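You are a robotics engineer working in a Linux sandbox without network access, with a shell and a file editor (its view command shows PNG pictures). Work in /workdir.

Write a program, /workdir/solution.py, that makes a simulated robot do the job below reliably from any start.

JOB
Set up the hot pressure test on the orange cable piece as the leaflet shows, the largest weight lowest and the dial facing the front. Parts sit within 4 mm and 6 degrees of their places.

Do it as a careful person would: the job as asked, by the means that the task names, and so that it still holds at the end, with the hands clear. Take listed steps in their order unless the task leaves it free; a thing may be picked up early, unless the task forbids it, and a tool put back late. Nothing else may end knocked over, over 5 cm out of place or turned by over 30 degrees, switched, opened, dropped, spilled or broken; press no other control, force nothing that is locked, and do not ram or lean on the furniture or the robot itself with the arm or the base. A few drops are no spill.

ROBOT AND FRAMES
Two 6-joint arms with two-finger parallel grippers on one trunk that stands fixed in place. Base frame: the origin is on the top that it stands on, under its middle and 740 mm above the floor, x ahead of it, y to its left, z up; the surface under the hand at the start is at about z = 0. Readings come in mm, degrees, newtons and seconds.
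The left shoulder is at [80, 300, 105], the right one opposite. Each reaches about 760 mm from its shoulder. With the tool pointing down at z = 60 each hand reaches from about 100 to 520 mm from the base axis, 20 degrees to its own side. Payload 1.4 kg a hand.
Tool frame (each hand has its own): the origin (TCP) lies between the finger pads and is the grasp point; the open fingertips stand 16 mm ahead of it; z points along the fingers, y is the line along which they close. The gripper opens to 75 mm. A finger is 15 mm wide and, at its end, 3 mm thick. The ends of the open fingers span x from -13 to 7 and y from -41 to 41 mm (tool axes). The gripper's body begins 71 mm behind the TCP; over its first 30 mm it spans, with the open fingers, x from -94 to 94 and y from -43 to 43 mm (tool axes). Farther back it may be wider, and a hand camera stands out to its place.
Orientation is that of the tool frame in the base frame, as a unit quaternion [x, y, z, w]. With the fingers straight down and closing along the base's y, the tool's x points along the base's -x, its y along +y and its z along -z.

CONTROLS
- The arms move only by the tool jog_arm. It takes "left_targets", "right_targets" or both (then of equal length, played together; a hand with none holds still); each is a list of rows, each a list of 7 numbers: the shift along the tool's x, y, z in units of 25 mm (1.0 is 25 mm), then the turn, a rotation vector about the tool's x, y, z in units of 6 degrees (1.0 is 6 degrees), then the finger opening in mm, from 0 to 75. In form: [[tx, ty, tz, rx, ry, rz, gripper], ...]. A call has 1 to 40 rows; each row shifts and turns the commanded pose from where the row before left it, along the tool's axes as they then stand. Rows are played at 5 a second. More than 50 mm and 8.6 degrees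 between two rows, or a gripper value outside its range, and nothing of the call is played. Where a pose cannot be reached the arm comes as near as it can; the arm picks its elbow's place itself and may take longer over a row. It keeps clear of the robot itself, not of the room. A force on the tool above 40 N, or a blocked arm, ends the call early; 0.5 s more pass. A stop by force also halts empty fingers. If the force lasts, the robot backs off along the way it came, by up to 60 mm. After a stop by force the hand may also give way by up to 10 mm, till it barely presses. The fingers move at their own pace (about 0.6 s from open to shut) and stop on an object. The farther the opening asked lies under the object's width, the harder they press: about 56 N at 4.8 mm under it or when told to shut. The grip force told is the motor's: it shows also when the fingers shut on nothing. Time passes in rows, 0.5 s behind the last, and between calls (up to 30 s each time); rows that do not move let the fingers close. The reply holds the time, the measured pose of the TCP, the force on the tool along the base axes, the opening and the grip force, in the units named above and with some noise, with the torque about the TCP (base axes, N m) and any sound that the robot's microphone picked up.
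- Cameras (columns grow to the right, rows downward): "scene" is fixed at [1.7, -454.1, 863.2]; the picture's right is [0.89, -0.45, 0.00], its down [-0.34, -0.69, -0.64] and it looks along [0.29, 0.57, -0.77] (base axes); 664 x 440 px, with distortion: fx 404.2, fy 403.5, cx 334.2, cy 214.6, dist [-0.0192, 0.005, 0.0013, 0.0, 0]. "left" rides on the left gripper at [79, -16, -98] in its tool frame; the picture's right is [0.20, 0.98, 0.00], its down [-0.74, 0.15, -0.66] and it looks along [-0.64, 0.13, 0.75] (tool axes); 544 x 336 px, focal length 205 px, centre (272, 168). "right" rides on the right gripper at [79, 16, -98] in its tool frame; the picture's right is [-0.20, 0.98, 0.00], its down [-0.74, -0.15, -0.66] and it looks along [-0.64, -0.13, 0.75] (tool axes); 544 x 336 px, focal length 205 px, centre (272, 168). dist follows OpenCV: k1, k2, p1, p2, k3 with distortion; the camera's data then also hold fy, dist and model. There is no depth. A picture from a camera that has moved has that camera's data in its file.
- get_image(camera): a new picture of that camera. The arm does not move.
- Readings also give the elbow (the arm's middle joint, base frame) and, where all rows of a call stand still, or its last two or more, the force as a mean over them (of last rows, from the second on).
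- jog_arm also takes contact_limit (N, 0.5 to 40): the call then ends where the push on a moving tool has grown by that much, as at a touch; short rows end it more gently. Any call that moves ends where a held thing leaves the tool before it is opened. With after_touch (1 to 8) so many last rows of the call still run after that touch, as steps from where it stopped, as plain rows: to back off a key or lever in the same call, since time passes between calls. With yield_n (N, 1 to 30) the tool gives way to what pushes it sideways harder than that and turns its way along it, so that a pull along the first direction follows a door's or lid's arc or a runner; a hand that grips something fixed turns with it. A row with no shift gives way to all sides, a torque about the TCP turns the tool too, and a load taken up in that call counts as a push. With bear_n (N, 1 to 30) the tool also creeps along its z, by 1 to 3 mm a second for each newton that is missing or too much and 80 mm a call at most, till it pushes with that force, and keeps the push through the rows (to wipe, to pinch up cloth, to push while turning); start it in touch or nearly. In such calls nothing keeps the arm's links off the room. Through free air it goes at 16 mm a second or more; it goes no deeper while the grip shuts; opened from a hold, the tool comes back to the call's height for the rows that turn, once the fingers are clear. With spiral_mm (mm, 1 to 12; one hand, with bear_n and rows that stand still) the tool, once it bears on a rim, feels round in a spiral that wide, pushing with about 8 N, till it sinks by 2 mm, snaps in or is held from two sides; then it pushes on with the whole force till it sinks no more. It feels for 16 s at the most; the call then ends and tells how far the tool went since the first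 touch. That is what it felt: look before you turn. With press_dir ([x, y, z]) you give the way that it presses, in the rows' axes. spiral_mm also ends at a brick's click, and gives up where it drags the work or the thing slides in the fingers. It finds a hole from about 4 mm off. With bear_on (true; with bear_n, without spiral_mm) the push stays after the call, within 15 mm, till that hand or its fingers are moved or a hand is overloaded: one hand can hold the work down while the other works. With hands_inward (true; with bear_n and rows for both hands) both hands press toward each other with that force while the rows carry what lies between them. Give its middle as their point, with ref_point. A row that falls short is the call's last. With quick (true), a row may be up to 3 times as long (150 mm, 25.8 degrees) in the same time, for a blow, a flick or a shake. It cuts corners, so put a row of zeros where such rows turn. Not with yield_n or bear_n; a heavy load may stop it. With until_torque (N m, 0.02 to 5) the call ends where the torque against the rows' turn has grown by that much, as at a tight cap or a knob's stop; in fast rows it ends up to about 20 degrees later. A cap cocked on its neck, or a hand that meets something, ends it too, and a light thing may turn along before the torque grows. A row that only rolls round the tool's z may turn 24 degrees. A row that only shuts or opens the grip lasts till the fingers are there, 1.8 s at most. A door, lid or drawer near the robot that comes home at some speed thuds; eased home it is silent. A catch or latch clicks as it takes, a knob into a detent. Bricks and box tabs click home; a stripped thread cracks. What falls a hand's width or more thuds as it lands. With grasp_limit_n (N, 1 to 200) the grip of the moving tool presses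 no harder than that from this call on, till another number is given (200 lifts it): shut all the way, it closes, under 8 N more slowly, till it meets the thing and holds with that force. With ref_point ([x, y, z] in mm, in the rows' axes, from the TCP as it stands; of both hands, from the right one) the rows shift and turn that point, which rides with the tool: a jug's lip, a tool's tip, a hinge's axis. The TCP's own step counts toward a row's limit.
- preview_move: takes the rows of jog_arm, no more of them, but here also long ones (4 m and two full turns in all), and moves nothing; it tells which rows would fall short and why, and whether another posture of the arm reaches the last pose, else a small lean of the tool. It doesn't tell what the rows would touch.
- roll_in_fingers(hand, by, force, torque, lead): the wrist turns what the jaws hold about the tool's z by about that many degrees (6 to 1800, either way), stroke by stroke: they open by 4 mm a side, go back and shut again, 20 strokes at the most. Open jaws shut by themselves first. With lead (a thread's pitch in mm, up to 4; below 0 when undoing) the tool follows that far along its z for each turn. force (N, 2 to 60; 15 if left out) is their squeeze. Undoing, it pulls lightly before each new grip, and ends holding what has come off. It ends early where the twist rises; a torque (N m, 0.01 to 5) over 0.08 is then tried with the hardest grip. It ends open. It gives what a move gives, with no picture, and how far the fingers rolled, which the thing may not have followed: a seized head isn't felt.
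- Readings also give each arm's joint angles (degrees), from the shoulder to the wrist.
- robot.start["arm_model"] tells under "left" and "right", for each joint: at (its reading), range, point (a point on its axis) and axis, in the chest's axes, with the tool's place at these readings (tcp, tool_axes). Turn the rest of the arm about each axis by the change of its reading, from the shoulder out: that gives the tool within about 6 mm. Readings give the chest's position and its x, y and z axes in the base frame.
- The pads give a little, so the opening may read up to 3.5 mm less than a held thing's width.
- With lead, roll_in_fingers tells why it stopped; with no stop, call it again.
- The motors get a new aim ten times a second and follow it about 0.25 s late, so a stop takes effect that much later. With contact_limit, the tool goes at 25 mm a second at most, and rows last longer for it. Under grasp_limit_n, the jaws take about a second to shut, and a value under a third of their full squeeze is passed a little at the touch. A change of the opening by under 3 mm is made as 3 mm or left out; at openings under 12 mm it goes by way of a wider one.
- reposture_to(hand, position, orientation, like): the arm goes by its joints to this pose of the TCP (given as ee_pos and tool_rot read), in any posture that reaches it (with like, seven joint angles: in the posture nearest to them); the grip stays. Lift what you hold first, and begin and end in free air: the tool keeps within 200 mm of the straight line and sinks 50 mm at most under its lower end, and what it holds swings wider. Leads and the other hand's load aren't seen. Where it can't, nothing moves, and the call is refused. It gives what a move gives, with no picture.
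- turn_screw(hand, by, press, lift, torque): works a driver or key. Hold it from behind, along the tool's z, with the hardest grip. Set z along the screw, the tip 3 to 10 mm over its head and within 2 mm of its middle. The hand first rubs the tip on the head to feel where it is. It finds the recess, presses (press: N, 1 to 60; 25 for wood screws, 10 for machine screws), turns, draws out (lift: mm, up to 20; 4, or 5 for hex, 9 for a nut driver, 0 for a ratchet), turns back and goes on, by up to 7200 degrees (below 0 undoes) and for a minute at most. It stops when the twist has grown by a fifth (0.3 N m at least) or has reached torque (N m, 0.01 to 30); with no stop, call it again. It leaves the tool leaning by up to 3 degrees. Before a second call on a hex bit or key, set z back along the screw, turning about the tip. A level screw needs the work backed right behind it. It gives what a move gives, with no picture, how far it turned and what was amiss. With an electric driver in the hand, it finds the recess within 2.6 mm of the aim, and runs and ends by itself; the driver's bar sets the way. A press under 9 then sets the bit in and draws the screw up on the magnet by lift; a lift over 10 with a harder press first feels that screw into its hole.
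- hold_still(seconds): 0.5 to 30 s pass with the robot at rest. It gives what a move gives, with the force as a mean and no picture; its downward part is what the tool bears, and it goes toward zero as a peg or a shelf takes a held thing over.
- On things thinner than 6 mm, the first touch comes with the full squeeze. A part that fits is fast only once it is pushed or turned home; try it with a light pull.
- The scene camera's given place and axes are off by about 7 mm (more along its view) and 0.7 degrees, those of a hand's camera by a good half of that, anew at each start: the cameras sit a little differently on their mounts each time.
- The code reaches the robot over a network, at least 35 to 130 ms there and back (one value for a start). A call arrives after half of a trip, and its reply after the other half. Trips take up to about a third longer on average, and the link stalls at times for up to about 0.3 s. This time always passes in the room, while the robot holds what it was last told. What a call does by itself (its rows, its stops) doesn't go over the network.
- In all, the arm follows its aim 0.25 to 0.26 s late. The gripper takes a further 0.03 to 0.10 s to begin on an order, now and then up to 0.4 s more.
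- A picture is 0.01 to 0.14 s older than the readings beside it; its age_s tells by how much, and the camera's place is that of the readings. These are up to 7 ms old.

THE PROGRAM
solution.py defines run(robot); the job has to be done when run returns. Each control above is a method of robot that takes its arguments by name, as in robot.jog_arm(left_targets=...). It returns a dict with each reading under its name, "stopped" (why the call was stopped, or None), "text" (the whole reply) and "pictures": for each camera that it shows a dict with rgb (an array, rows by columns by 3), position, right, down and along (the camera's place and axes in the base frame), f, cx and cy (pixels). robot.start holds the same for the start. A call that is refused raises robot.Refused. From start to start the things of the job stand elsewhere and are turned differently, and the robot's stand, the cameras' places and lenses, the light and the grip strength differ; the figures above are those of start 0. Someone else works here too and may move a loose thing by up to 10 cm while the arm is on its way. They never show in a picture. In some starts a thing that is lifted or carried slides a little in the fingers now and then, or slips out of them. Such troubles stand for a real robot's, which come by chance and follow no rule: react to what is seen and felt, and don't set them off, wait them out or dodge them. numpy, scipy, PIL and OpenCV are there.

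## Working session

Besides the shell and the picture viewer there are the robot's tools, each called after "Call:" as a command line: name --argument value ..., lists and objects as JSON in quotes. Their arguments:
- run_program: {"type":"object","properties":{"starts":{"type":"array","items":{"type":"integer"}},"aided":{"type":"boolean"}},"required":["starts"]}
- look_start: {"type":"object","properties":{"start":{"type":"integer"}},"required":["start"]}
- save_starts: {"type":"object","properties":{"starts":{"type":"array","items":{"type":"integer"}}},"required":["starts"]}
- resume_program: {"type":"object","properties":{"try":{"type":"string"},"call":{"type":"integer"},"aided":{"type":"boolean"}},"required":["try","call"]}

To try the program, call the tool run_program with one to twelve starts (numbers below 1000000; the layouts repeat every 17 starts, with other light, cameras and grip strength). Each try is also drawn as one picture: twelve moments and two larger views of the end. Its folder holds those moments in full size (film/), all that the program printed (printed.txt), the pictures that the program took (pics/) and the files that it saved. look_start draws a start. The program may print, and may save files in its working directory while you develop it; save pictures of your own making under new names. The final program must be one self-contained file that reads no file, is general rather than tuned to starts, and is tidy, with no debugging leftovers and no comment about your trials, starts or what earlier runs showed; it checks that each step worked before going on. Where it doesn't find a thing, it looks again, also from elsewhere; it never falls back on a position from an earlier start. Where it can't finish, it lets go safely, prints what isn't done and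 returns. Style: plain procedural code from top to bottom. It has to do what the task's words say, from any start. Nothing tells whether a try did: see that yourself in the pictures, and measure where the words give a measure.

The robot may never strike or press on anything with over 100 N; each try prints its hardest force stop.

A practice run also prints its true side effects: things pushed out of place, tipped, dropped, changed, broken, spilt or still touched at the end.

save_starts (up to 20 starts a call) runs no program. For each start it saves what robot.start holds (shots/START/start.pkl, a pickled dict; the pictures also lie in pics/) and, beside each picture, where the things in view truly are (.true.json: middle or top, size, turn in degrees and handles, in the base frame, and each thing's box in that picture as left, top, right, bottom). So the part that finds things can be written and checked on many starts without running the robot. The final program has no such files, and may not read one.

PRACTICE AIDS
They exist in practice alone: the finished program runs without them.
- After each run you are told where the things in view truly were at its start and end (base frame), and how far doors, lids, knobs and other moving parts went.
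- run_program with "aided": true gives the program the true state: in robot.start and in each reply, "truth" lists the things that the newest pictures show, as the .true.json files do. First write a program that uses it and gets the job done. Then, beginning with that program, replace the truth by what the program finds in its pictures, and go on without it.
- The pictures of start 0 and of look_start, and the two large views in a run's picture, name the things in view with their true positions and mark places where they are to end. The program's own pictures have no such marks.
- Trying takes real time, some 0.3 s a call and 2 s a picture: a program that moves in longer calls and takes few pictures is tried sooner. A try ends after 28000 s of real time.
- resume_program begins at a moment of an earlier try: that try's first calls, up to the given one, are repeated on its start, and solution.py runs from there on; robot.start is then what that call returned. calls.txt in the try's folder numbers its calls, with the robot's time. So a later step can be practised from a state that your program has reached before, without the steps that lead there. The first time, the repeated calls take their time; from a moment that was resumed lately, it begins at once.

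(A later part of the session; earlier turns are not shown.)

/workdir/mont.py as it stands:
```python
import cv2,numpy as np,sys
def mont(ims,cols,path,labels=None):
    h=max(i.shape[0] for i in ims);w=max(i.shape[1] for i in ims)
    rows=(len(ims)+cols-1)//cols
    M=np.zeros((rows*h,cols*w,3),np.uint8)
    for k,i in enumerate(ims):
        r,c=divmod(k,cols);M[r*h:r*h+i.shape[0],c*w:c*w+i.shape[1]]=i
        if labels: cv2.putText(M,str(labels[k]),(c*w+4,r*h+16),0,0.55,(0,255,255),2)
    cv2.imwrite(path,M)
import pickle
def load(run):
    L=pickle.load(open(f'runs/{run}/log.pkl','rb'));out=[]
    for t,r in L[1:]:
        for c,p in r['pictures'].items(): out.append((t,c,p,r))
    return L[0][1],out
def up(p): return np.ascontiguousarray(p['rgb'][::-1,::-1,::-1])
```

Call:
run_program --starts '[159,160,161,162,163,164,165,166,167,168,174,175]' --aided false

```text
start 159: the program ran to its end; ended at 588 s after 297 calls; force stops 0; side effects: none; picture: runs/030_start159/film.png
truly, at the start (base frame, mm): guide rod middle [268.0, 423.0, 83.0], turned -80.0 degrees; guide rod middle [277.0, 374.0, 83.0], turned -80.0 degrees; cable test piece middle [379.0, -252.0, 31.0], turned -26.0 degrees; load yoke middle [508.0, -136.0, 40.0], turned 112.0 degrees; large ring weight middle [215.0, -200.0, 6.0], turned -105.0 degrees; medium ring weight middle [156.0, -53.0, 5.0], turned -65.0 degrees; small ring weight middle [283.0, -186.0, 4.0], turned -107.0 degrees; gauge bridge middle [378.0, 466.0, 11.0], turned 96.0 degrees; dent gauge middle [183.0, 66.0, 10.0], turned 90.0 degrees; plywood yoke rest middle [418.0, -174.0, 17.0], turned -116.0 degrees; drilled plywood holder middle [279.0, 364.0, 24.0], turned -80.0 degrees; pressure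 rig base middle [300.0, 80.0, 22.0], turned -90.0 degrees
truly, at the end (base frame, mm): guide rod middle [300.0, 135.0, 91.0], turned -135.0 degrees; guide rod middle [300.0, 25.0, 91.0], turned -135.0 degrees; cable test piece middle [299.0, 80.0, 46.0], turned 0.0 degrees; load yoke middle [299.0, 80.0, 94.0], turned 90.0 degrees; large ring weight middle [299.0, 80.0, 86.0], turned -98.0 degrees; medium ring weight middle [299.0, 80.0, 97.0], turned -72.0 degrees; small ring weight middle [298.0, 80.0, 106.0], turned -84.0 degrees; gauge bridge middle [300.0, 80.0, 160.0], turned -90.0 degrees; dent gauge middle [300.0, 80.0, 185.0], turned -87.0 degrees; drilled plywood holder middle [278.0, 364.0, 24.0], turned -80.0 degrees; plywood yoke rest middle [408.0, -175.0, 17.0], turned -113.0 degrees; pressure rig base middle [300.0, 80.0, 22.0], turned -90.0 degrees
The test is set up.

start 160: the program ran to its end; ended at 612 s after 319 calls; force stops 0; side effects: none; picture: runs/030_start160/film.png
truly, at the start (base frame, mm): guide rod middle [427.0, 356.0, 83.0], turned -103.0 degrees; guide rod middle [416.0, 307.0, 83.0], turned -103.0 degrees; cable test piece middle [433.0, -282.0, 31.0], turned 10.0 degrees; load yoke middle [299.0, -87.0, 37.0], turned -69.0 degrees; large ring weight middle [167.0, -188.0, 6.0], turned -101.0 degrees; medium ring weight middle [218.0, -61.0, 5.0], turned -62.0 degrees; small ring weight middle [300.0, -306.0, 4.0], turned 179.0 degrees; gauge bridge middle [146.0, 68.0, 11.0], turned 73.0 degrees; dent gauge middle [466.0, 105.0, 10.0], turned -153.0 degrees; drilled plywood holder middle [414.0, 297.0, 24.0], turned -103.0 degrees; plywood yoke rest middle [418.0, -196.0, 17.0], turned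 -80.0 degrees; pressure rig base middle [300.0, 80.0, 22.0], turned -90.0 degrees; leaflet middle [657.0, 63.0, 133.0], turned -96.0 degrees
truly, at the end (base frame, mm): guide rod middle [300.0, 135.0, 91.0], turned -135.0 degrees; guide rod middle [300.0, 25.0, 91.0], turned 90.0 degrees; cable test piece middle [299.0, 80.0, 46.0], turned 0.0 degrees; load yoke middle [299.0, 80.0, 94.0], turned -90.0 degrees; large ring weight middle [299.0, 79.0, 86.0], turned -77.0 degrees; medium ring weight middle [299.0, 80.0, 97.0], turned -61.0 degrees; small ring weight middle [299.0, 79.0, 106.0], turned -106.0 degrees; gauge bridge middle [300.0, 80.0, 160.0], turned 90.0 degrees; dent gauge middle [300.0, 80.0, 185.0], turned -89.0 degrees; drilled plywood holder middle [414.0, 297.0, 24.0], turned -102.0 degrees; plywood yoke rest middle [418.0, -195.0, 17.0], turned -80.0 degrees; pressure rig base middle [300.0, 80.0, 22.0], turned -90.0 degrees
The test is set up.

start 161: the program ran to its end; ended at 601 s after 303 calls; force stops 0; side effects: none; picture: runs/030_start161/film.png
truly, at the start (base frame, mm): guide rod middle [384.0, 388.0, 83.0], turned -96.0 degrees; guide rod middle [379.0, 338.0, 83.0], turned -96.0 degrees; cable test piece middle [411.0, -268.0, 31.0], turned 0.0 degrees; load yoke middle [405.0, 131.0, 37.0], turned 66.0 degrees; large ring weight middle [220.0, -166.0, 6.0], turned -24.0 degrees; medium ring weight middle [161.0, 24.0, 5.0], turned -96.0 degrees; small ring weight middle [286.0, -256.0, 4.0], turned -63.0 degrees; gauge bridge middle [125.0, 137.0, 11.0], turned -2.0 degrees; dent gauge middle [238.0, 392.0, 10.0], turned 170.0 degrees; drilled plywood holder middle [378.0, 328.0, 24.0],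 turned -96.0 degrees; plywood yoke rest middle [411.0, -180.0, 17.0], turned -90.0 degrees; pressure rig base middle [300.0, 80.0, 22.0], turned -90.0 degrees; leaflet middle [629.0, 63.0, 133.0], turned -88.0 degrees
truly, at the end (base frame, mm): guide rod middle [300.0, 135.0, 91.0], turned -151.0 degrees; guide rod middle [300.0, 25.0, 91.0], turned -150.0 degrees; cable test piece middle [298.0, 80.0, 46.0], turned 0.0 degrees; load yoke middle [299.0, 79.0, 94.0], turned 90.0 degrees; large ring weight middle [299.0, 79.0, 86.0], turned -35.0 degrees; medium ring weight middle [299.0, 79.0, 97.0], turned -8.0 degrees; small ring weight middle [299.0, 79.0, 106.0], turned 80.0 degrees; gauge bridge middle [300.0, 79.0, 160.0], turned -90.0 degrees; dent gauge middle [300.0, 79.0, 185.0], turned -92.0 degrees; drilled plywood holder middle [378.0, 328.0, 24.0], turned -96.0 degrees; plywood yoke rest middle [411.0, -181.0, 17.0], turned -90.0 degrees; pressure rig base middle [300.0, 80.0, 22.0], turned -90.0 degrees
The test is set up.

start 162: the program ran to its end; ended at 537 s after 290 calls; force stops 0; side effects: none; picture: runs/030_start162/film.png
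truly, at the start (base frame, mm): guide rod middle [475.0, 226.0, 83.0], turned -110.0 degrees; guide rod middle [458.0, 179.0, 83.0], turned -110.0 degrees; cable test piece middle [402.0, -371.0, 31.0], turned -5.0 degrees; load yoke middle [138.0, 22.0, 37.0], turned -122.0 degrees; large ring weight middle [180.0, -256.0, 6.0], turned -139.0 degrees; medium ring weight middle [199.0, -159.0, 5.0], turned -85.0 degrees; small ring weight middle [301.0, -282.0, 4.0], turned -104.0 degrees; gauge bridge middle [305.0, 155.0, 11.0], turned 60.0 degrees; dent gauge middle [167.0, 126.0, 10.0], turned -99.0 degrees; plywood yoke rest middle [410.0, -283.0, 17.0], turned -95.0 degrees; drilled plywood holder middle [455.0, 170.0, 24.0], turned -110.0 degrees; pressure rig base middle [300.0, -20.0, 22.0], turned -90.0 degrees; leaflet middle [659.0, -1.0, 133.0], turned -91.0 degrees
truly, at the end (base frame, mm): guide rod middle [300.0, -75.0, 91.0], turned -135.0 degrees; guide rod middle [300.0, 35.0, 91.0], turned -135.0 degrees; cable test piece middle [301.0, -20.0, 46.0], turned 0.0 degrees; load yoke middle [300.0, -20.0, 94.0], turned -90.0 degrees; large ring weight middle [301.0, -20.0, 86.0], turned -44.0 degrees; medium ring weight middle [301.0, -20.0, 97.0], turned -93.0 degrees; small ring weight middle [301.0, -20.0, 106.0], turned -51.0 degrees; gauge bridge middle [300.0, -20.0, 160.0], turned 90.0 degrees; dent gauge middle [300.0, -20.0, 185.0], turned -91.0 degrees; plywood yoke rest middle [410.0, -285.0, 17.0], turned -95.0 degrees; drilled plywood holder middle [455.0, 170.0, 24.0], turned -110.0 degrees; pressure rig base middle [300.0, -20.0, 22.0], turned -90.0 degrees
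The test is set up.

start 163: the program ran to its end; ended at 646 s after 351 calls; force stops 0; side effects: none; picture: runs/030_start163/film.png
truly, at the start (base frame, mm): guide rod middle [264.0, 509.0, 83.0], turned -61.0 degrees; guide rod middle [288.0, 465.0, 83.0], turned -61.0 degrees; cable test piece middle [469.0, -196.0, 31.0], turned 12.0 degrees; load yoke middle [449.0, 198.0, 37.0], turned 153.0 degrees; large ring weight middle [186.0, 12.0, 6.0], turned -106.0 degrees; medium ring weight middle [301.0, -28.0, 5.0], turned 52.0 degrees; small ring weight middle [273.0, -210.0, 4.0], turned -55.0 degrees; gauge bridge middle [205.0, 315.0, 11.0], turned -4.0 degrees; dent gauge middle [545.0, 396.0, 10.0], turned -105.0 degrees; pressure rig base middle [300.0, 180.0, 22.0], turned -90.0 degrees; drilled plywood holder middle [293.0, 457.0, 24.0], turned -61.0 degrees; plywood yoke rest middle [450.0, -110.0, 17.0], turned -78.0 degrees; leaflet middle [675.0, 112.0, 133.0], turned -93.0 degrees
truly, at the end (base frame, mm): guide rod middle [300.0, 125.0, 91.0], turned -135.0 degrees; cable test piece middle [301.0, 180.0, 46.0], turned 0.0 degrees; load yoke middle [300.0, 180.0, 94.0], turned 90.0 degrees; large ring weight middle [300.0, 181.0, 86.0], turned -132.0 degrees; medium ring weight middle [299.0, 181.0, 97.0], turned 38.0 degrees; small ring weight middle [299.0, 180.0, 106.0], turned -4.0 degrees; gauge bridge middle [300.0, 180.0, 160.0], turned -90.0 degrees; dent gauge middle [301.0, 180.0, 185.0], turned -92.0 degrees; drilled plywood holder middle [293.0, 457.0, 24.0], turned -60.0 degrees; pressure rig base middle [300.0, 180.0, 22.0], turned -90.0 degrees; plywood yoke rest middle [451.0, -109.0, 17.0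], turned -78.0 degrees
The left arm stopped: stopped in row 5 (left hand): the held thing left the tool; the commanded pose is now the measured one
The gauge slipped out of the fingers.
The test is set up.

start 164: the program ran to its end; ended at 714 s after 364 calls; force stops 0; side effects: none; picture: runs/030_start164/film.png
truly, at the start (base frame, mm): guide rod middle [299.0, 375.0, 83.0], turned -54.0 degrees; guide rod middle [329.0, 335.0, 83.0], turned -54.0 degrees; cable test piece middle [329.0, -361.0, 31.0], turned -13.0 degrees; load yoke middle [338.0, -194.0, 49.0], turned 151.0 degrees; large ring weight middle [140.0, -189.0, 6.0], turned -80.0 degrees; medium ring weight middle [216.0, -145.0, 5.0], turned 149.0 degrees; small ring weight middle [194.0, -338.0, 4.0], turned -71.0 degrees; gauge bridge middle [72.0, 158.0, 11.0], turned -1.0 degrees; dent gauge middle [402.0, 20.0, 10.0], turned 80.0 degrees; drilled plywood holder middle [335.0, 327.0, 24.0], turned -54.0 degrees; plywood yoke rest middle [348.0, -275.0, 17.0], turned -103.0 degrees; leaflet middle [610.0, 99.0, 133.0], turned -92.0 degrees; pressure rig base middle [250.0, 30.0, 22.0], turned -90.0 degrees
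truly, at the end (base frame, mm): guide rod middle [250.0, 85.0, 91.0], turned -102.0 degrees; guide rod middle [250.0, -25.0, 91.0], turned -60.0 degrees; cable test piece middle [249.0, 30.0, 46.0], turned -180.0 degrees; load yoke middle [250.0, 30.0, 94.0], turned -90.0 degrees; large ring weight middle [251.0, 31.0, 86.0], turned 63.0 degrees; medium ring weight middle [250.0, 31.0, 97.0], turned 170.0 degrees; small ring weight middle [250.0, 30.0, 106.0], turned 76.0 degrees; gauge bridge middle [250.0, 30.0, 160.0], turned -90.0 degrees; dent gauge middle [250.0, 30.0, 185.0], turned -90.0 degrees; drilled plywood holder middle [335.0, 326.0, 24.0], turned -54.0 degrees; plywood yoke rest middle [348.0, -275.0, 17.0], turned -103.0 degrees; pressure rig base middle [250.0, 30.0, 22.0], turned -90.0 degrees
The inner rod did not go in.
The test is set up.

start 165: the program ran to its end; ended at 614 s after 340 calls; force stops 0; side effects: none; picture: runs/030_start165/film.png
truly, at the start (base frame, mm): guide rod middle [446.0, 275.0, 83.0], turned -69.0 degrees; guide rod middle [464.0, 228.0, 83.0], turned -69.0 degrees; cable test piece middle [450.0, -261.0, 31.0], turned -5.0 degrees; load yoke middle [198.0, -145.0, 37.0], turned -88.0 degrees; large ring weight middle [263.0, -173.0, 6.0], turned -86.0 degrees; medium ring weight middle [270.0, -71.0, 5.0], turned 147.0 degrees; small ring weight middle [364.0, -198.0, 4.0], turned -31.0 degrees; gauge bridge middle [482.0, 394.0, 11.0], turned 149.0 degrees; dent gauge middle [252.0, 311.0, 10.0], turned 167.0 degrees; drilled plywood holder middle [467.0, 219.0, 24.0], turned -69.0 degrees; plywood yoke rest middle [458.0, -174.0, 17.0], turned -95.0 degrees; pressure rig base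 middle [300.0, 80.0, 22.0], turned -90.0 degrees; leaflet middle [677.0, 143.0, 133.0], turned -89.0 degrees
truly, at the end (base frame, mm): guide rod middle [300.0, 25.0, 91.0], turned -120.0 degrees; guide rod middle [300.0, 135.0, 91.0], turned -105.0 degrees; cable test piece middle [300.0, 80.0, 46.0], turned 0.0 degrees; load yoke middle [299.0, 80.0, 94.0], turned -90.0 degrees; large ring weight middle [299.0, 80.0, 86.0], turned -114.0 degrees; medium ring weight middle [299.0, 80.0, 97.0], turned 106.0 degrees; small ring weight middle [299.0, 80.0, 106.0], turned 17.0 degrees; gauge bridge middle [300.0, 80.0, 160.0], turned 90.0 degrees; dent gauge middle [301.0, 80.0, 185.0], turned -90.0 degrees; drilled plywood holder middle [467.0, 219.0, 24.0], turned -69.0 degrees; pressure rig base middle [300.0, 80.0, 22.0], turned -90.0 degrees; plywood yoke rest middle [458.0, -173.0, 17.0], turned -95.0 degrees
The right arm stopped: stopped in row 5 (right hand): the held thing left the tool; the commanded pose is now the measured one
The gauge slipped out of the fingers.
The test is set up.

start 166: the program ran to its end; ended at 807 s after 370 calls; force stops 0; side effects: none; picture: runs/030_start166/film.png
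truly, at the start (base frame, mm): guide rod middle [382.0, 151.0, 83.0], turned -52.0 degrees; guide rod middle [413.0, 111.0, 83.0], turned -52.0 degrees; cable test piece middle [371.0, -503.0, 31.0], turned -12.0 degrees; load yoke middle [223.0, -304.0, 39.0], turned -154.0 degrees; large ring weight middle [176.0, -388.0, 6.0], turned -99.0 degrees; medium ring weight middle [261.0, -291.0, 5.0], turned -7.0 degrees; small ring weight middle [255.0, -387.0, 4.0], turned 18.0 degrees; gauge bridge middle [160.0, 46.0, 11.0], turned -30.0 degrees; dent gauge middle [186.0, -159.0, 10.0], turned 0.0 degrees; plywood yoke rest middle [389.0, -417.0, 17.0], turned -102.0 degrees; drilled plywood holder middle [419.0, 103.0, 24.0], turned -52.0 degrees; pressure rig base middle [300.0, -120.0, 22.0], turned -90.0 degrees; leaflet middle [651.0, -134.0, 133.0], turned -92.0 degrees
truly, at the end (base frame, mm): guide rod middle [300.0, -65.0, 91.0], turned -75.0 degrees; cable test piece middle [299.0, -120.0, 46.0], turned 0.0 degrees; load yoke middle [300.0, -120.0, 94.0], turned -90.0 degrees; large ring weight middle [299.0, -119.0, 86.0], turned 110.0 degrees; medium ring weight middle [299.0, -120.0, 97.0], turned 98.0 degrees; small ring weight middle [299.0, -120.0, 106.0], turned 59.0 degrees; gauge bridge middle [300.0, -120.0, 160.0], turned -90.0 degrees; dent gauge middle [300.0, -120.0, 185.0], turned -90.0 degrees; plywood yoke rest middle [390.0, -416.0, 17.0], turned -102.0 degrees; pressure rig base middle [300.0, -120.0, 22.0], turned -90.0 degrees; drilled plywood holder middle [418.0, 103.0, 24.0], turned -52.0 degrees
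The test is set up.

start 167: the program ran to its end; ended at 643 s after 339 calls; force stops 0; side effects: none; picture: runs/030_start167/film.png
truly, at the start (base frame, mm): guide rod middle [438.0, 417.0, 83.0], turned -94.0 degrees; guide rod middle [435.0, 367.0, 83.0], turned -94.0 degrees; cable test piece middle [447.0, -290.0, 31.0], turned 8.0 degrees; load yoke middle [542.0, -124.0, 12.0], turned -99.0 degrees; large ring weight middle [184.0, -188.0, 6.0], turned -87.0 degrees; medium ring weight middle [261.0, -96.0, 5.0], turned -127.0 degrees; small ring weight middle [249.0, -176.0, 4.0], turned -67.0 degrees; gauge bridge middle [203.0, 268.0, 11.0], turned -80.0 degrees; drilled plywood holder middle [434.0, 357.0, 24.0], turned -94.0 degrees; plywood yoke rest middle [434.0, -203.0, 17.0], turned -82.0 degrees; pressure rig base middle [300.0, 80.0, 22.0], turned -90.0 degrees; leaflet middle [652.0, 93.0, 133.0], turned -88.0 degrees
truly, at the end (base frame, mm): guide rod middle [300.0, 135.0, 91.0], turned -151.0 degrees; guide rod middle [300.0, 25.0, 91.0], turned -150.0 degrees; cable test piece middle [301.0, 80.0, 46.0], turned 0.0 degrees; load yoke middle [299.0, 80.0, 94.0], turned -90.0 degrees; large ring weight middle [299.0, 80.0, 86.0], turned -105.0 degrees; medium ring weight middle [299.0, 80.0, 97.0], turned -156.0 degrees; small ring weight middle [299.0, 80.0, 106.0], turned -70.0 degrees; gauge bridge middle [300.0, 80.0, 160.0], turned -90.0 degrees; dent gauge middle [301.0, 80.0, 185.0], turned -91.0 degrees; drilled plywood holder middle [434.0, 357.0, 24.0], turned -94.0 degrees; plywood yoke rest middle [434.0, -203.0, 17.0], turned -82.0 degrees; pressure rig base middle [300.0, 80.0, 22.0],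 turned -90.0 degrees
The test is set up.

start 168: the program ran to its end; ended at 724 s after 360 calls; force stops 0; side effects: none; picture: runs/030_start168/film.png
truly, at the start (base frame, mm): guide rod middle [379.0, 492.0, 83.0], turned -97.0 degrees; guide rod middle [372.0, 442.0, 83.0], turned -97.0 degrees; cable test piece middle [443.0, -191.0, 31.0], turned 4.0 degrees; load yoke middle [324.0, -6.0, 37.0], turned -162.0 degrees; large ring weight middle [186.0, 17.0, 6.0], turned -102.0 degrees; medium ring weight middle [294.0, 15.0, 5.0], turned 2.0 degrees; small ring weight middle [127.0, -186.0, 4.0], turned 110.0 degrees; gauge bridge middle [217.0, 389.0, 11.0], turned 125.0 degrees; dent gauge middle [420.0, 128.0, 10.0], turned 154.0 degrees; drilled plywood holder middle [371.0, 432.0, 24.0], turned -97.0 degrees; plywood yoke rest middle [436.0, -103.0, 17.0], turned -86.0 degrees; pressure rig base middle [300.0, 180.0, 22.0], turned -90.0 degrees; leaflet middle [617.0, 303.0, 133.0], turned -91.0 degrees
truly, at the end (base frame, mm): guide rod middle [300.0, 235.0, 91.0], turned -139.0 degrees; guide rod middle [300.0, 125.0, 91.0], turned 150.0 degrees; cable test piece middle [299.0, 180.0, 46.0], turned 0.0 degrees; load yoke middle [299.0, 180.0, 94.0], turned -90.0 degrees; large ring weight middle [300.0, 181.0, 86.0], turned -136.0 degrees; medium ring weight middle [299.0, 181.0, 97.0], turned -37.0 degrees; small ring weight middle [299.0, 180.0, 106.0], turned -131.0 degrees; gauge bridge middle [300.0, 180.0, 160.0], turned 90.0 degrees; dent gauge middle [300.0, 180.0, 185.0], turned -91.0 degrees; drilled plywood holder middle [371.0, 432.0, 24.0], turned -97.0 degrees; pressure rig base middle [300.0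, 180.0, 22.0], turned -90.0 degrees; leaflet middle [617.0, 303.0, 133.0], turned -91.0 degrees; plywood yoke rest middle [436.0, -103.0, 17.0], turned -86.0 degrees
The left arm stopped: out of reach
The test is set up.

start 174: the program ran to its end; ended at 878 s after 436 calls; force stops 0; side effects: none; picture: runs/030_start174/film.png
truly, at the start (base frame, mm): guide rod middle [695.0, -137.0, 83.0], turned -166.0 degrees; guide rod middle [647.0, -149.0, 83.0], turned -166.0 degrees; cable test piece middle [133.0, -101.0, 31.0], turned -103.0 degrees; load yoke middle [77.0, 81.0, 37.0], turned 171.0 degrees; large ring weight middle [247.0, 19.0, 6.0], turned -155.0 degrees; medium ring weight middle [342.0, 58.0, 5.0], turned 139.0 degrees; small ring weight middle [146.0, 135.0, 4.0], turned -174.0 degrees; gauge bridge middle [621.0, 105.0, 11.0], turned -73.0 degrees; dent gauge middle [418.0, -156.0, 10.0], turned -59.0 degrees; leaflet middle [366.0, -373.0, 133.0], turned -176.0 degrees; plywood yoke rest middle [219.0, -121.0, 17.0], turned 167.0 degrees; pressure rig base middle [480.0, 0.0, 22.0], turned 180.0 degrees; drilled plywood holder middle [637.0, -151.0, 24.0], turned -166.0 degrees
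truly, at the end (base frame, mm): guide rod middle [535.0, 0.0, 91.0], turned -95.0 degrees; guide rod middle [425.0, 0.0, 91.0], turned -148.0 degrees; cable test piece middle [480.0, 0.0, 46.0], turned 90.0 degrees; load yoke middle [481.0, 1.0, 94.0], turned 0.0 degrees; large ring weight middle [481.0, 1.0, 86.0], turned -39.0 degrees; medium ring weight middle [480.0, 1.0, 97.0], turned 94.0 degrees; small ring weight middle [480.0, 1.0, 106.0], turned -179.0 degrees; gauge bridge middle [710.0, 109.0, 11.0], turned -82.0 degrees; dent gauge middle [418.0, -156.0, 10.0], turned -59.0 degrees; pressure rig base middle [480.0, 0.0, 22.0], turned 180.0 degrees; plywood yoke rest middle [219.0, -121.0, 17.0], turned 167.0 degrees; leaflet middle [366.0, -373.0, 133.0], turned -176.0 degrees; drilled plywood holder middle [585.0, -168.0, 24.0], turned 179.0 degrees
The outer rod did not go in.
Not done: bridge, gauge not in place.

start 175: the program ran to its end; ended at 817 s after 444 calls; force stops 0; side effects: none; picture: runs/030_start175/film.png
truly, at the start (base frame, mm): guide rod middle [351.0, 41.0, 83.0], turned -127.0 degrees; guide rod middle [321.0, 1.0, 83.0], turned -127.0 degrees; cable test piece middle [315.0, -559.0, 31.0], turned 8.0 degrees; load yoke middle [129.0, -678.0, 12.0], turned -154.0 degrees; large ring weight middle [150.0, -474.0, 6.0], turned 42.0 degrees; medium ring weight middle [140.0, -387.0, 5.0], turned -76.0 degrees; small ring weight middle [153.0, -577.0, 4.0], turned -100.0 degrees; gauge bridge middle [-22.0, -159.0, 11.0], turned -83.0 degrees; dent gauge middle [345.0, -205.0, 10.0], turned 154.0 degrees; leaflet middle [537.0, -282.0, 133.0], turned -98.0 degrees; plywood yoke rest middle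 [302.0, -472.0, 17.0], turned -82.0 degrees; pressure rig base middle [200.0, -220.0, 22.0], turned -90.0 degrees; drilled plywood holder middle [315.0, -7.0, 24.0], turned -127.0 degrees
truly, at the end (base frame, mm): guide rod middle [200.0, -165.0, 91.0], turned -165.0 degrees; guide rod middle [200.0, -275.0, 91.0], turned 150.0 degrees; cable test piece middle [201.0, -220.0, 46.0], turned 0.0 degrees; load yoke middle [200.0, -220.0, 94.0], turned 90.0 degrees; large ring weight middle [199.0, -221.0, 86.0], turned -152.0 degrees; medium ring weight middle [199.0, -221.0, 97.0], turned 13.0 degrees; small ring weight middle [199.0, -220.0, 106.0], turned -27.0 degrees; gauge bridge middle [200.0, -220.0, 160.0], turned -90.0 degrees; dent gauge middle [200.0, -220.0, 185.0], turned -93.0 degrees; plywood yoke rest middle [302.0, -472.0, 17.0], turned -82.0 degrees; pressure rig base middle [200.0, -220.0, 22.0], turned -90.0 degrees; leaflet middle [537.0, -282.0, 133.0], turned -98.0 degrees
The right arm stopped: out of reach
The test is set up.
```

View /workdir/runs/030_start174/film.png

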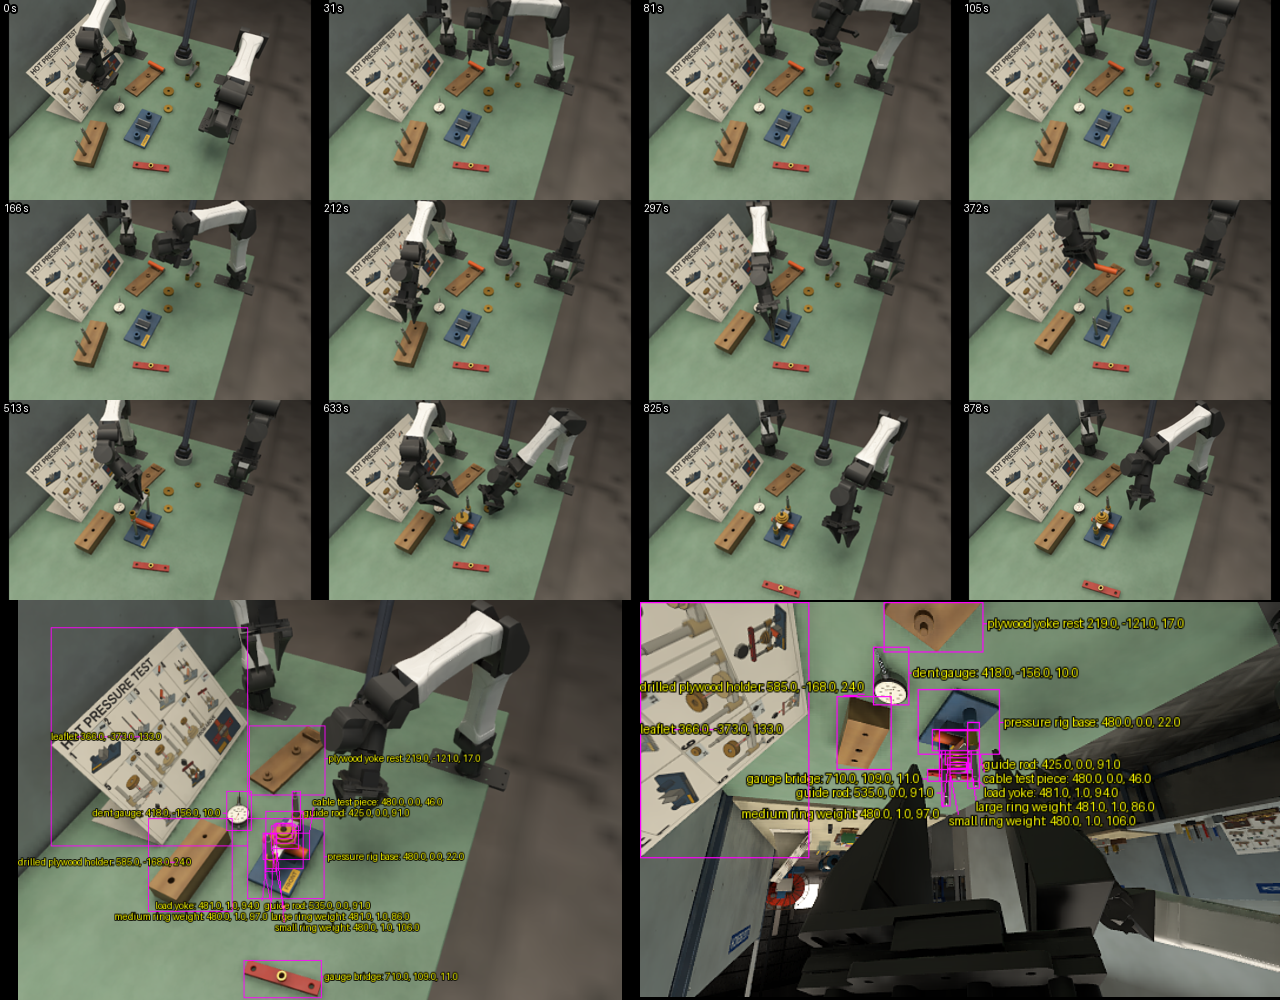

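```bash
cd /workdir; ls runs/030_start174 runs/030_start174/film; ls runs/030_start174/pics | wc -l; head -30 runs/030_start174/calls.txt; cat wrap.py; cat resume.py; cat t34.py
```

```text
runs/030_start174:
calls.txt
film
film.png
pics
printed.txt
solution.py

runs/030_start174/film:
00_0s.png
01_31s.png
02_81s.png
03_105s.png
04_166s.png
05_212s.png
06_297s.png
07_372s.png
08_513s.png
09_633s.png
10_825s.png
11_878s.png
248
1 6.3 s jog_arm
2 6.4 s get_image
3 10.3 s jog_arm
4 10.4 s get_image
5 16.3 s jog_arm
6 16.4 s get_image
7 22.0 s jog_arm
8 30.6 s jog_arm
9 30.7 s get_image
10 39.2 s jog_arm
11 45.0 s jog_arm
12 45.1 s get_image
13 49.6 s jog_arm
14 49.7 s get_image
15 57.0 s jog_arm
16 57.2 s get_image
17 63.5 s jog_arm
18 72.3 s jog_arm
19 75.5 s jog_arm
20 75.6 s get_image
21 80.5 s jog_arm
22 80.7 s get_image
23 85.5 s jog_arm
24 88.3 s jog_arm
25 88.4 s get_image
26 93.7 s jog_arm
27 93.8 s get_image
28 98.8 s jog_arm
29 99.0 s get_image
30 105.0 s jog_arm


# ================================================================ dev wrapper
import pickle, time, traceback
np.set_printoptions(precision=1, suppress=True, linewidth=200)
LOG = []; NCALL = [0]; T0 = time.time(); TRUTH = {}; TRACE = open('trace.txt', 'w'); _print = print
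def print(*a):
    _print(*a); trace('PRINT', *a)
def trace(*a):
    _print('[%d %.0fs]' % (NCALL[0], time.process_time()), *[round(float(x), 2) if isinstance(x, (float, np.floating)) else x for x in a], flush=True, file=TRACE)
def state():
    return pickle.dumps(dict(MEAN=MEAN, COVARIANCE=COVARIANCE.astype(np.float64), ARMS=ARMS, THINGS=THINGS, SOCKETS=SOCKETS, ROOM={k: (v.astype(np.float16) if isinstance(v, np.ndarray) else v) for k, v in ROOM.items()}))
class Logged:
    def __init__(s, r): s.r = r; s.start = r.start; s.Refused = r.Refused
    def __getattr__(s, n):
        f = getattr(s.r, n)
        def g(**k):
            r = f(**k); NCALL[0] += 1
            LOG.append((n, k, dict(r), NCALL[0]))
            return r
        return g
_run, _interpret = run, interpret
STATES = []
def interpret(hand, rgb):
    import zlib
    STATES.append((NCALL[0], hand, zlib.compress(state(), 1)))
    p = _interpret(hand, rgb)
    if DEBUG: trace('   look', len(STATES) - 1, hand[0], ' '.join('%s%s%.0f/%d' % (n[:3], {True: '+', False: '-', None: '?'}[v], 100 * p['fits'][n]['score'], p['fits'][n]['count']) for n, v in p['seen'].items() if n in p['fits'] and (v is not None or p['fits'][n]['count'] > 14)))
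    return p
DEBUG = True
def run(robot):
    try:
        _run(Logged(robot))
    except Exception:
        print(traceback.format_exc())
    finally:
        trace('end')
        pickle.dump(dict(start=dict(robot.start), log=LOG, states=STATES, final=state()), open('log.pkl', 'wb'))
# python resume.py RUN k snippet.py : solution.py that restores the state at look k and runs exp(robot)
from dev import *
import base64
D=getlog(sys.argv[1]);k=int(sys.argv[2]);n,h,b=D['states'][k]
src=''.join(open(f).read() for f in sorted(glob.glob('src/?_*.py')))+open('wrap.py').read()
src+=f'''
import base64, zlib
def _run(robot):
    d = pickle.loads(zlib.decompress(base64.b64decode({base64.b64encode(b)!r})))
    MEAN[:] = d['MEAN']; COVARIANCE[:] = d['COVARIANCE']; ARMS.update(d['ARMS']); THINGS.update(d['THINGS']); SOCKETS.update(d.get('SOCKETS', {{}}))
    ROOM.update({{a: (b.astype(float) if isinstance(b, np.ndarray) else b) for a, b in d['ROOM'].items()}})
    for a in ARMS.values(): a.setdefault('setbacks', np.zeros((0, 6)))
    interpret({h!r}, robot.start['pictures'][{h!r}]['rgb'])
    exp(robot)
'''+open(sys.argv[3]).read()
open('solution.py','w').write(src);print('resume at call',n)
from dev import *
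D=getlog(sys.argv[1]);a,b=int(sys.argv[2]),int(sys.argv[3]);h=sys.argv[4]
for n,k,r,c in D['log']:
    if a<=c<=b and n=='jog_arm': print(c,len(k.get(h+'_targets',[])),np.round(r[h+'_ee_pos'],1),np.round(r[h+'_wrist_force'],1),r[h+'_finger_gap'],np.round(r[h+'_joint angles']),r['stopped'])
```

```bash
cd /workdir; ls runs/030_start174/pics | grep png | tr '\n' ' '; echo; grep get_image runs/030_start174/calls.txt | awk '{printf "%s:%s ", $1,$2}'; echo; cat runs/030_start174/pics/$(ls runs/030_start174/pics | grep json | sed -n 30p); echo; cat dev.py; cat see.py
```

```text
000_left.png 000_right.png 000_scene.png 003_left.png 005_right.png 008_right.png 013_left.png 018_right.png 020_left.png 023_left.png 029_left.png 032_left.png 036_right.png 039_right.png 042_right.png 046_right.png 050_left.png 054_right.png 058_left.png 062_right.png 064_right.png 069_left.png 074_left.png 078_left.png 082_right.png 084_right.png 088_right.png 091_right.png 096_right.png 099_right.png 101_right.png 103_right.png 112_right.png 122_right.png 126_right.png 130_right.png 138_right.png 143_right.png 145_right.png 147_right.png 150_right.png 152_right.png 154_right.png 156_right.png 158_right.png 161_left.png 164_left.png 165_right.png 174_left.png 176_left.png 178_right.png 182_right.png 187_right.png 191_right.png 196_right.png 200_right.png 206_right.png 209_right.png 213_right.png 216_right.png 218_left.png 223_left.png 227_left.png 233_left.png 236_left.png 239_left.png 252_left.png 257_right.png 261_right.png 267_right.png 269_right.png 271_right.png 274_right.png 282_right.png 294_right.png 299_right.png 302_right.png 309_right.png 316_right.png 319_right.png 321_right.png 324_right.png 331_right.png 343_right.png 347_right.png 350_left.png 361_left.png 372_left.png 374_left.png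 376_left.png 379_left.png 385_left.png 399_left.png 403_left.png 407_right.png 413_right.png 418_right.png 420_right.png 423_right.png 429_right.png 433_right.png 438_left.png 441_left.png 443_left.png 445_left.png 447_left.png 449_left.png 452_left.png 454_left.png 456_left.png 458_left.png 460_left.png 462_left.png 464_left.png 466_left.png 469_left.png 471_left.png 473_left.png 475_left.png 477_left.png 479_left.png 481_left.png 484_left.png 486_left.png 
2:6.4 4:10.4 6:16.4 9:30.7 12:45.1 14:49.7 16:57.2 20:75.6 22:80.7 25:88.4 27:93.8 29:99.0 32:109.5 35:121.1 38:131.9 41:142.0 44:152.7 46:156.4 49:166.5 53:179.9 56:188.4 59:198.9 61:202.9 64:212.5 67:217.0 72:223.6 74:225.7 76:227.7 78:233.6 86:241.7 95:254.9 99:261.1 102:269.6 109:278.4 114:285.1 116:287.9 118:291.0 120:297.5 122:300.2 124:302.4 126:304.5 128:308.5 130:313.3 133:316.2 134:317.3 143:327.1 145:329.7 146:330.5 150:336.8 154:351.1 158:356.0 163:362.1 166:375.6 172:381.8 175:385.6 179:391.9 181:396.9 183:402.0 187:419.7 191:434.0 196:441.1 199:445.5 202:457.2 214:473.4 218:485.4 222:490.9 228:498.3 230:500.1 232:502.1 235:510.6 242:518.3 254:535.8 258:541.9 261:552.9 268:561.3 275:569.2 277:571.1 279:572.9 282:585.9 289:592.7 300:606.3 304:612.4 307:619.5 318:632.0 328:643.0 330:644.8 332:646.4 335:660.4 341:666.8 354:683.0 358:689.1 362:700.9 367:707.0 372:712.9 374:720.4 377:723.5 383:730.9 387:737.1 391:749.9 394:756.0 396:763.5 398:768.0 400:775.0 402:778.9 404:783.9 406:789.8 408:794.0 410:799.7 412:807.1 414:814.2 416:819.1 418:825.3 420:829.8 422:835.3 424:841.3 426:847.1 428:852.4 430:857.2 432:865.0 434:871.3 436:877.9 
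{"position": [521.2, -171.6, 130.4], "right": [-0.1056, 0.9787, 0.1757], "down": [0.1018, -0.1651, 0.981], "along": [0.9891, 0.1216, -0.0823], "f": 205.1, "cx": 272.0, "cy": 168.0, "age_s": 0.052}
import sys,pickle,time,types,glob,os
import numpy as np,cv2
from mont import *
np.set_printoptions(precision=2,suppress=True,linewidth=170)
def fresh(parts='abcdef'):
    m=types.ModuleType('S');src=''.join(open(f).read() for f in sorted(glob.glob('/workdir/'+os.environ.get('SRC','src')+'/?_*.py')) if os.path.basename(f)[0] in parts)
    open('/tmp/S.py','w').write(src);m.trace=lambda *a:None;exec(compile(src,'/tmp/S.py','exec'),m.__dict__);return m
TN={'base':'pressure rig base','holder':'drilled plywood holder','rest':'plywood yoke rest','bridge':'gauge bridge','cable':'cable test piece','yoke':'load yoke','large weight':'large ring weight','medium weight':'medium ring weight','small weight':'small ring weight','gauge':'dent gauge','outer rod':'guide rod','inner rod':'guide rod'}
def err(S,name,truth):
    T=S.pose_of(name);e=S.corners(S.SHAPES[name]);c=S.carry(T,[(e.min(0)+e.max(0))/2])[0]
    ts=[t for t in truth if t['name']==TN[name]]
    if not ts: return None
    t=min(ts,key=lambda t:np.linalg.norm(c-t['centre']));yaw=np.degrees(np.arctan2(T[1,0],T[0,0]))
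    dy=0 if 'weight' in name or 'rod' in name else (yaw-t['yaw']+90)%180-90
    return np.r_[c-t['centre']+[0,0,11*(name=='rest')],dy,np.degrees(np.arccos(abs(T[2,2])))-t['tilt']]
def draw(S,pic,rgb,s=2,names=None):
    im=cv2.resize(np.ascontiguousarray(rgb[...,::-1]),None,fx=s,fy=s,interpolation=cv2.INTER_CUBIC);h=pic['hand'];txt=[]
    def one(n,T,col,label):
        P,_,sd,*_=S.contour(pic,S.SHAPES[n],T,S.scenery(h,[o for o in S.THINGS if o!=n and not S.THINGS[o]['lost']]));uv=S.project(h,S.carry(T,P))
        for u in uv: cv2.circle(im,tuple(((u+.5)*s*16-8).round().astype(int)),int(5*s),col,-1,cv2.LINE_AA,4)
        if len(uv): txt.append((label,uv.mean(0)*s,col))
    for n in S.THINGS:
        if names and n not in names: continue
        f=pic['fits'].get(n,{});ok=pic['seen'].get(n)
        one(n,S.inverse(S.camera_of(h))@S.pose_of(n),(255,0,255) if ok else (255,255,0) if ok is None else (0,0,255),'%s %.2f/%d'%(n[:3],f.get('score',0),f.get('count',0)))
    for r in pic.get('tried',[]):
        if r['count'] and pic['fits'].get(r['name']) is not r: one(r['name'],r['pose'],(0,255,255),'?%s %.2f'%(r['name'][:3],r['merit']))
    im=np.ascontiguousarray(im[::-1,::-1])
    for l,u,col in txt: cv2.putText(im,l,(int(im.shape[1]-u[0])-30,int(im.shape[0]-u[1])-22),0,.42,col,1,cv2.LINE_AA)
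    return im
import zlib,json
def restore(S,blob):
    d=pickle.loads(blob);S.MEAN[:]=d['MEAN'];S.COVARIANCE[:]=d['COVARIANCE']
    for k in('ARMS','THINGS','ROOM'):
        (k=='ROOM' or getattr(S,k).clear());getattr(S,k).update({a:(b.astype(float) if isinstance(b,np.ndarray) else b) for a,b in d[k].items()})
    S.SOCKETS.update(d.get('SOCKETS',{}))
    for a in S.ARMS.values(): a.setdefault('setbacks',np.zeros((0,6)))
    for t in S.THINGS.values(): t.setdefault('sightings',0);t.setdefault('misses',0)
def rundir(run): return sorted(glob.glob(f'/workdir/runs/{run}'))[-1]
def getlog(run): return pickle.load(open(rundir(run)+'/log.pkl','rb'))
def at_look(S,D,k):
    n,h,b=D['states'][k];restore(S,zlib.decompress(b))
    r=D['start'] if n==0 else [l for l in D['log'] if l[3]==n][0][2]
    return h,r['pictures'][h]['rgb']
def truth_of(s):
    T={}
    for f in glob.glob(f'/workdir/shots/{s}/pics/*.true.json'):
        for t in json.load(open(f))['things']: T[(t['name'],tuple(t['centre']))]=t
    return list(T.values())
from dev import *
# python see.py RUN k1,k2[,..] [scale] [raw]
S=fresh();D=getlog(sys.argv[1]);ims=[];sc=float(sys.argv[3]) if len(sys.argv)>3 else 1.4
for k in map(int,sys.argv[2].split(',')):
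    h,rgb=at_look(S,D,k);pic=S.interpret(h,rgb)
    ims.append(draw(S,pic,rgb,sc) if len(sys.argv)<5 else cv2.resize(np.ascontiguousarray(rgb[::-1,::-1,::-1]),None,fx=sc,fy=sc,interpolation=cv2.INTER_CUBIC))
mont(ims,min(2 if sc>1.05 else 3,len(ims)),'v/a.png',sys.argv[2].split(','))
```

View /workdir/runs/030_start163/film.png

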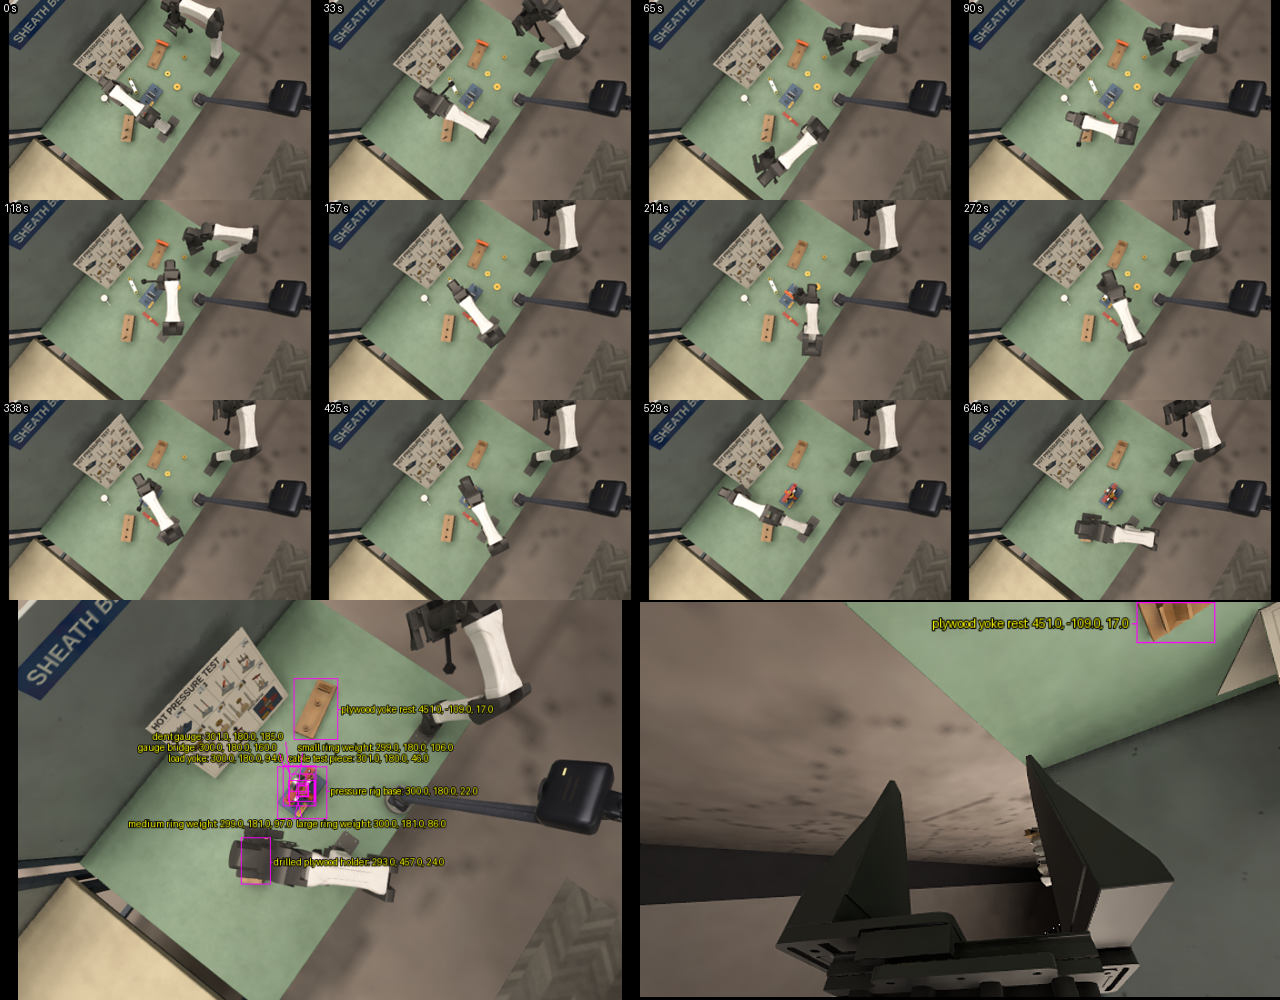

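View /workdir/runs/030_start166/film.png

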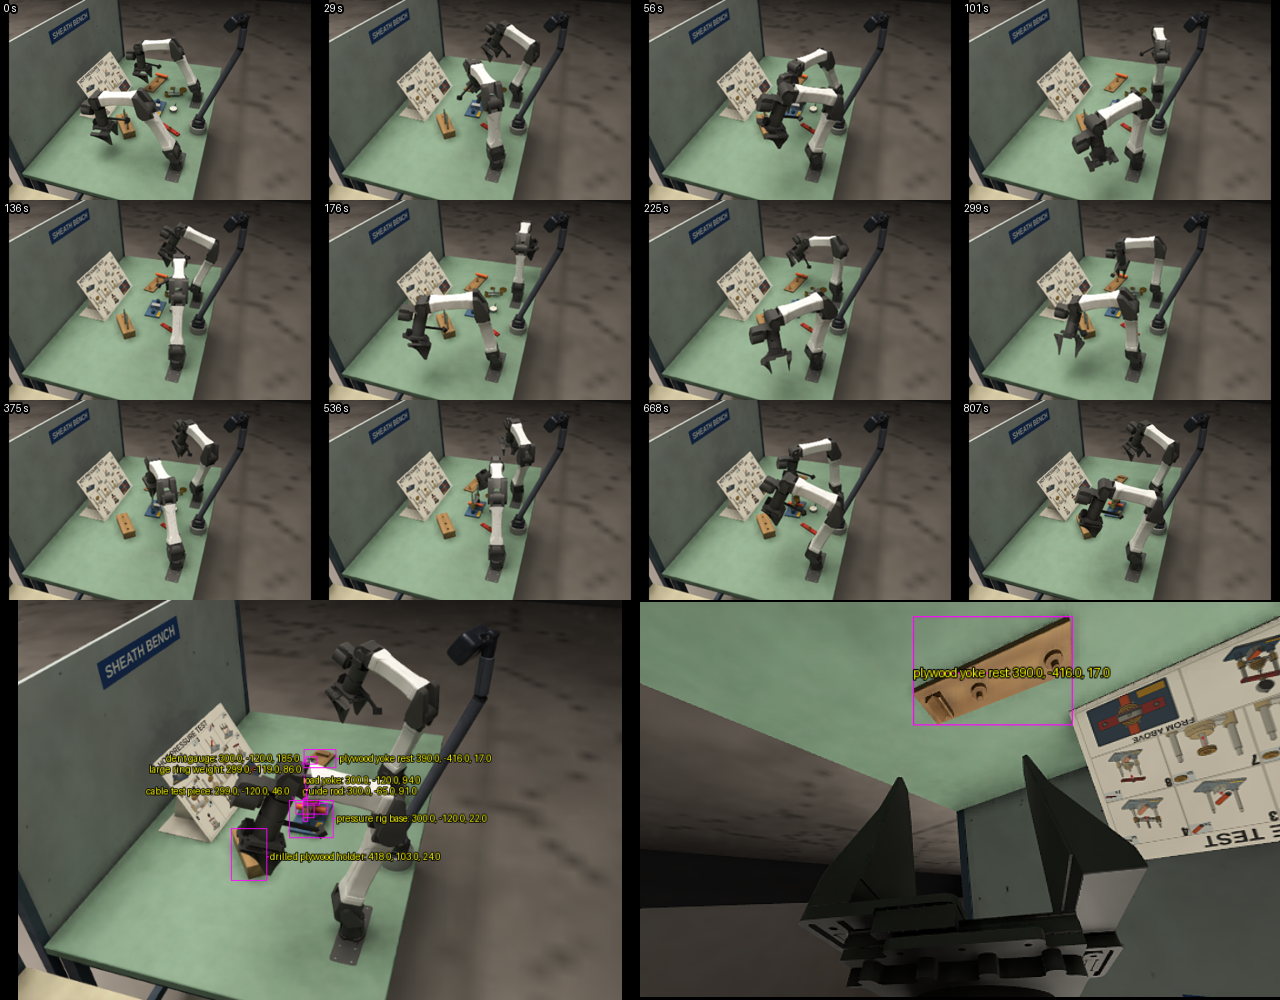

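```bash
cd /workdir; cat mont.py; cat > pv.py <<'EOF'
import sys,glob,cv2,numpy as np
from mont import *
# python pv.py scale RUN:n,n RUN:-1,-2
sc=float(sys.argv[1]);ims=[];lab=[]
for a in sys.argv[2:]:
    r,ks=a.split(':');fs=sorted(glob.glob(f'/workdir/runs/{r}/pics/*.png'))
    for k in ks.split(','):
        f=fs[int(k)] if k[0]=='-' else [x for x in fs if x.split('/')[-1].startswith('%03d'%int(k))][0]
        ims.append(cv2.resize(np.ascontiguousarray(cv2.imread(f)[::-1,::-1]),None,fx=sc,fy=sc,interpolation=cv2.INTER_CUBIC));lab.append(r[-3:]+' '+f.split('/')[-1][:5])
mont(ims,min(2 if sc>1.05 else 3,len(ims)),'v/a.png',lab)
EOF
python pv.py 1 030_start163:-1,-2,-3 030_start166:-1,-2,-3; cp v/a.png v/b.png; python pv.py 1 030_start174:82,84,88,91,96,99,101,103,112,122,126,130
```

```text
import cv2,numpy as np,sys
def mont(ims,cols,path,labels=None):
    h=max(i.shape[0] for i in ims);w=max(i.shape[1] for i in ims)
    rows=(len(ims)+cols-1)//cols
    M=np.zeros((rows*h,cols*w,3),np.uint8)
    for k,i in enumerate(ims):
        r,c=divmod(k,cols);M[r*h:r*h+i.shape[0],c*w:c*w+i.shape[1]]=i
        if labels: cv2.putText(M,str(labels[k]),(c*w+4,r*h+16),0,0.55,(0,255,255),2)
    cv2.imwrite(path,M)
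import pickle
def load(run):
    L=pickle.load(open(f'runs/{run}/log.pkl','rb'));out=[]
    for t,r in L[1:]:
        for c,p in r['pictures'].items(): out.append((t,c,p,r))
    return L[0][1],out
def up(p): return np.ascontiguousarray(p['rgb'][::-1,::-1,::-1])
```

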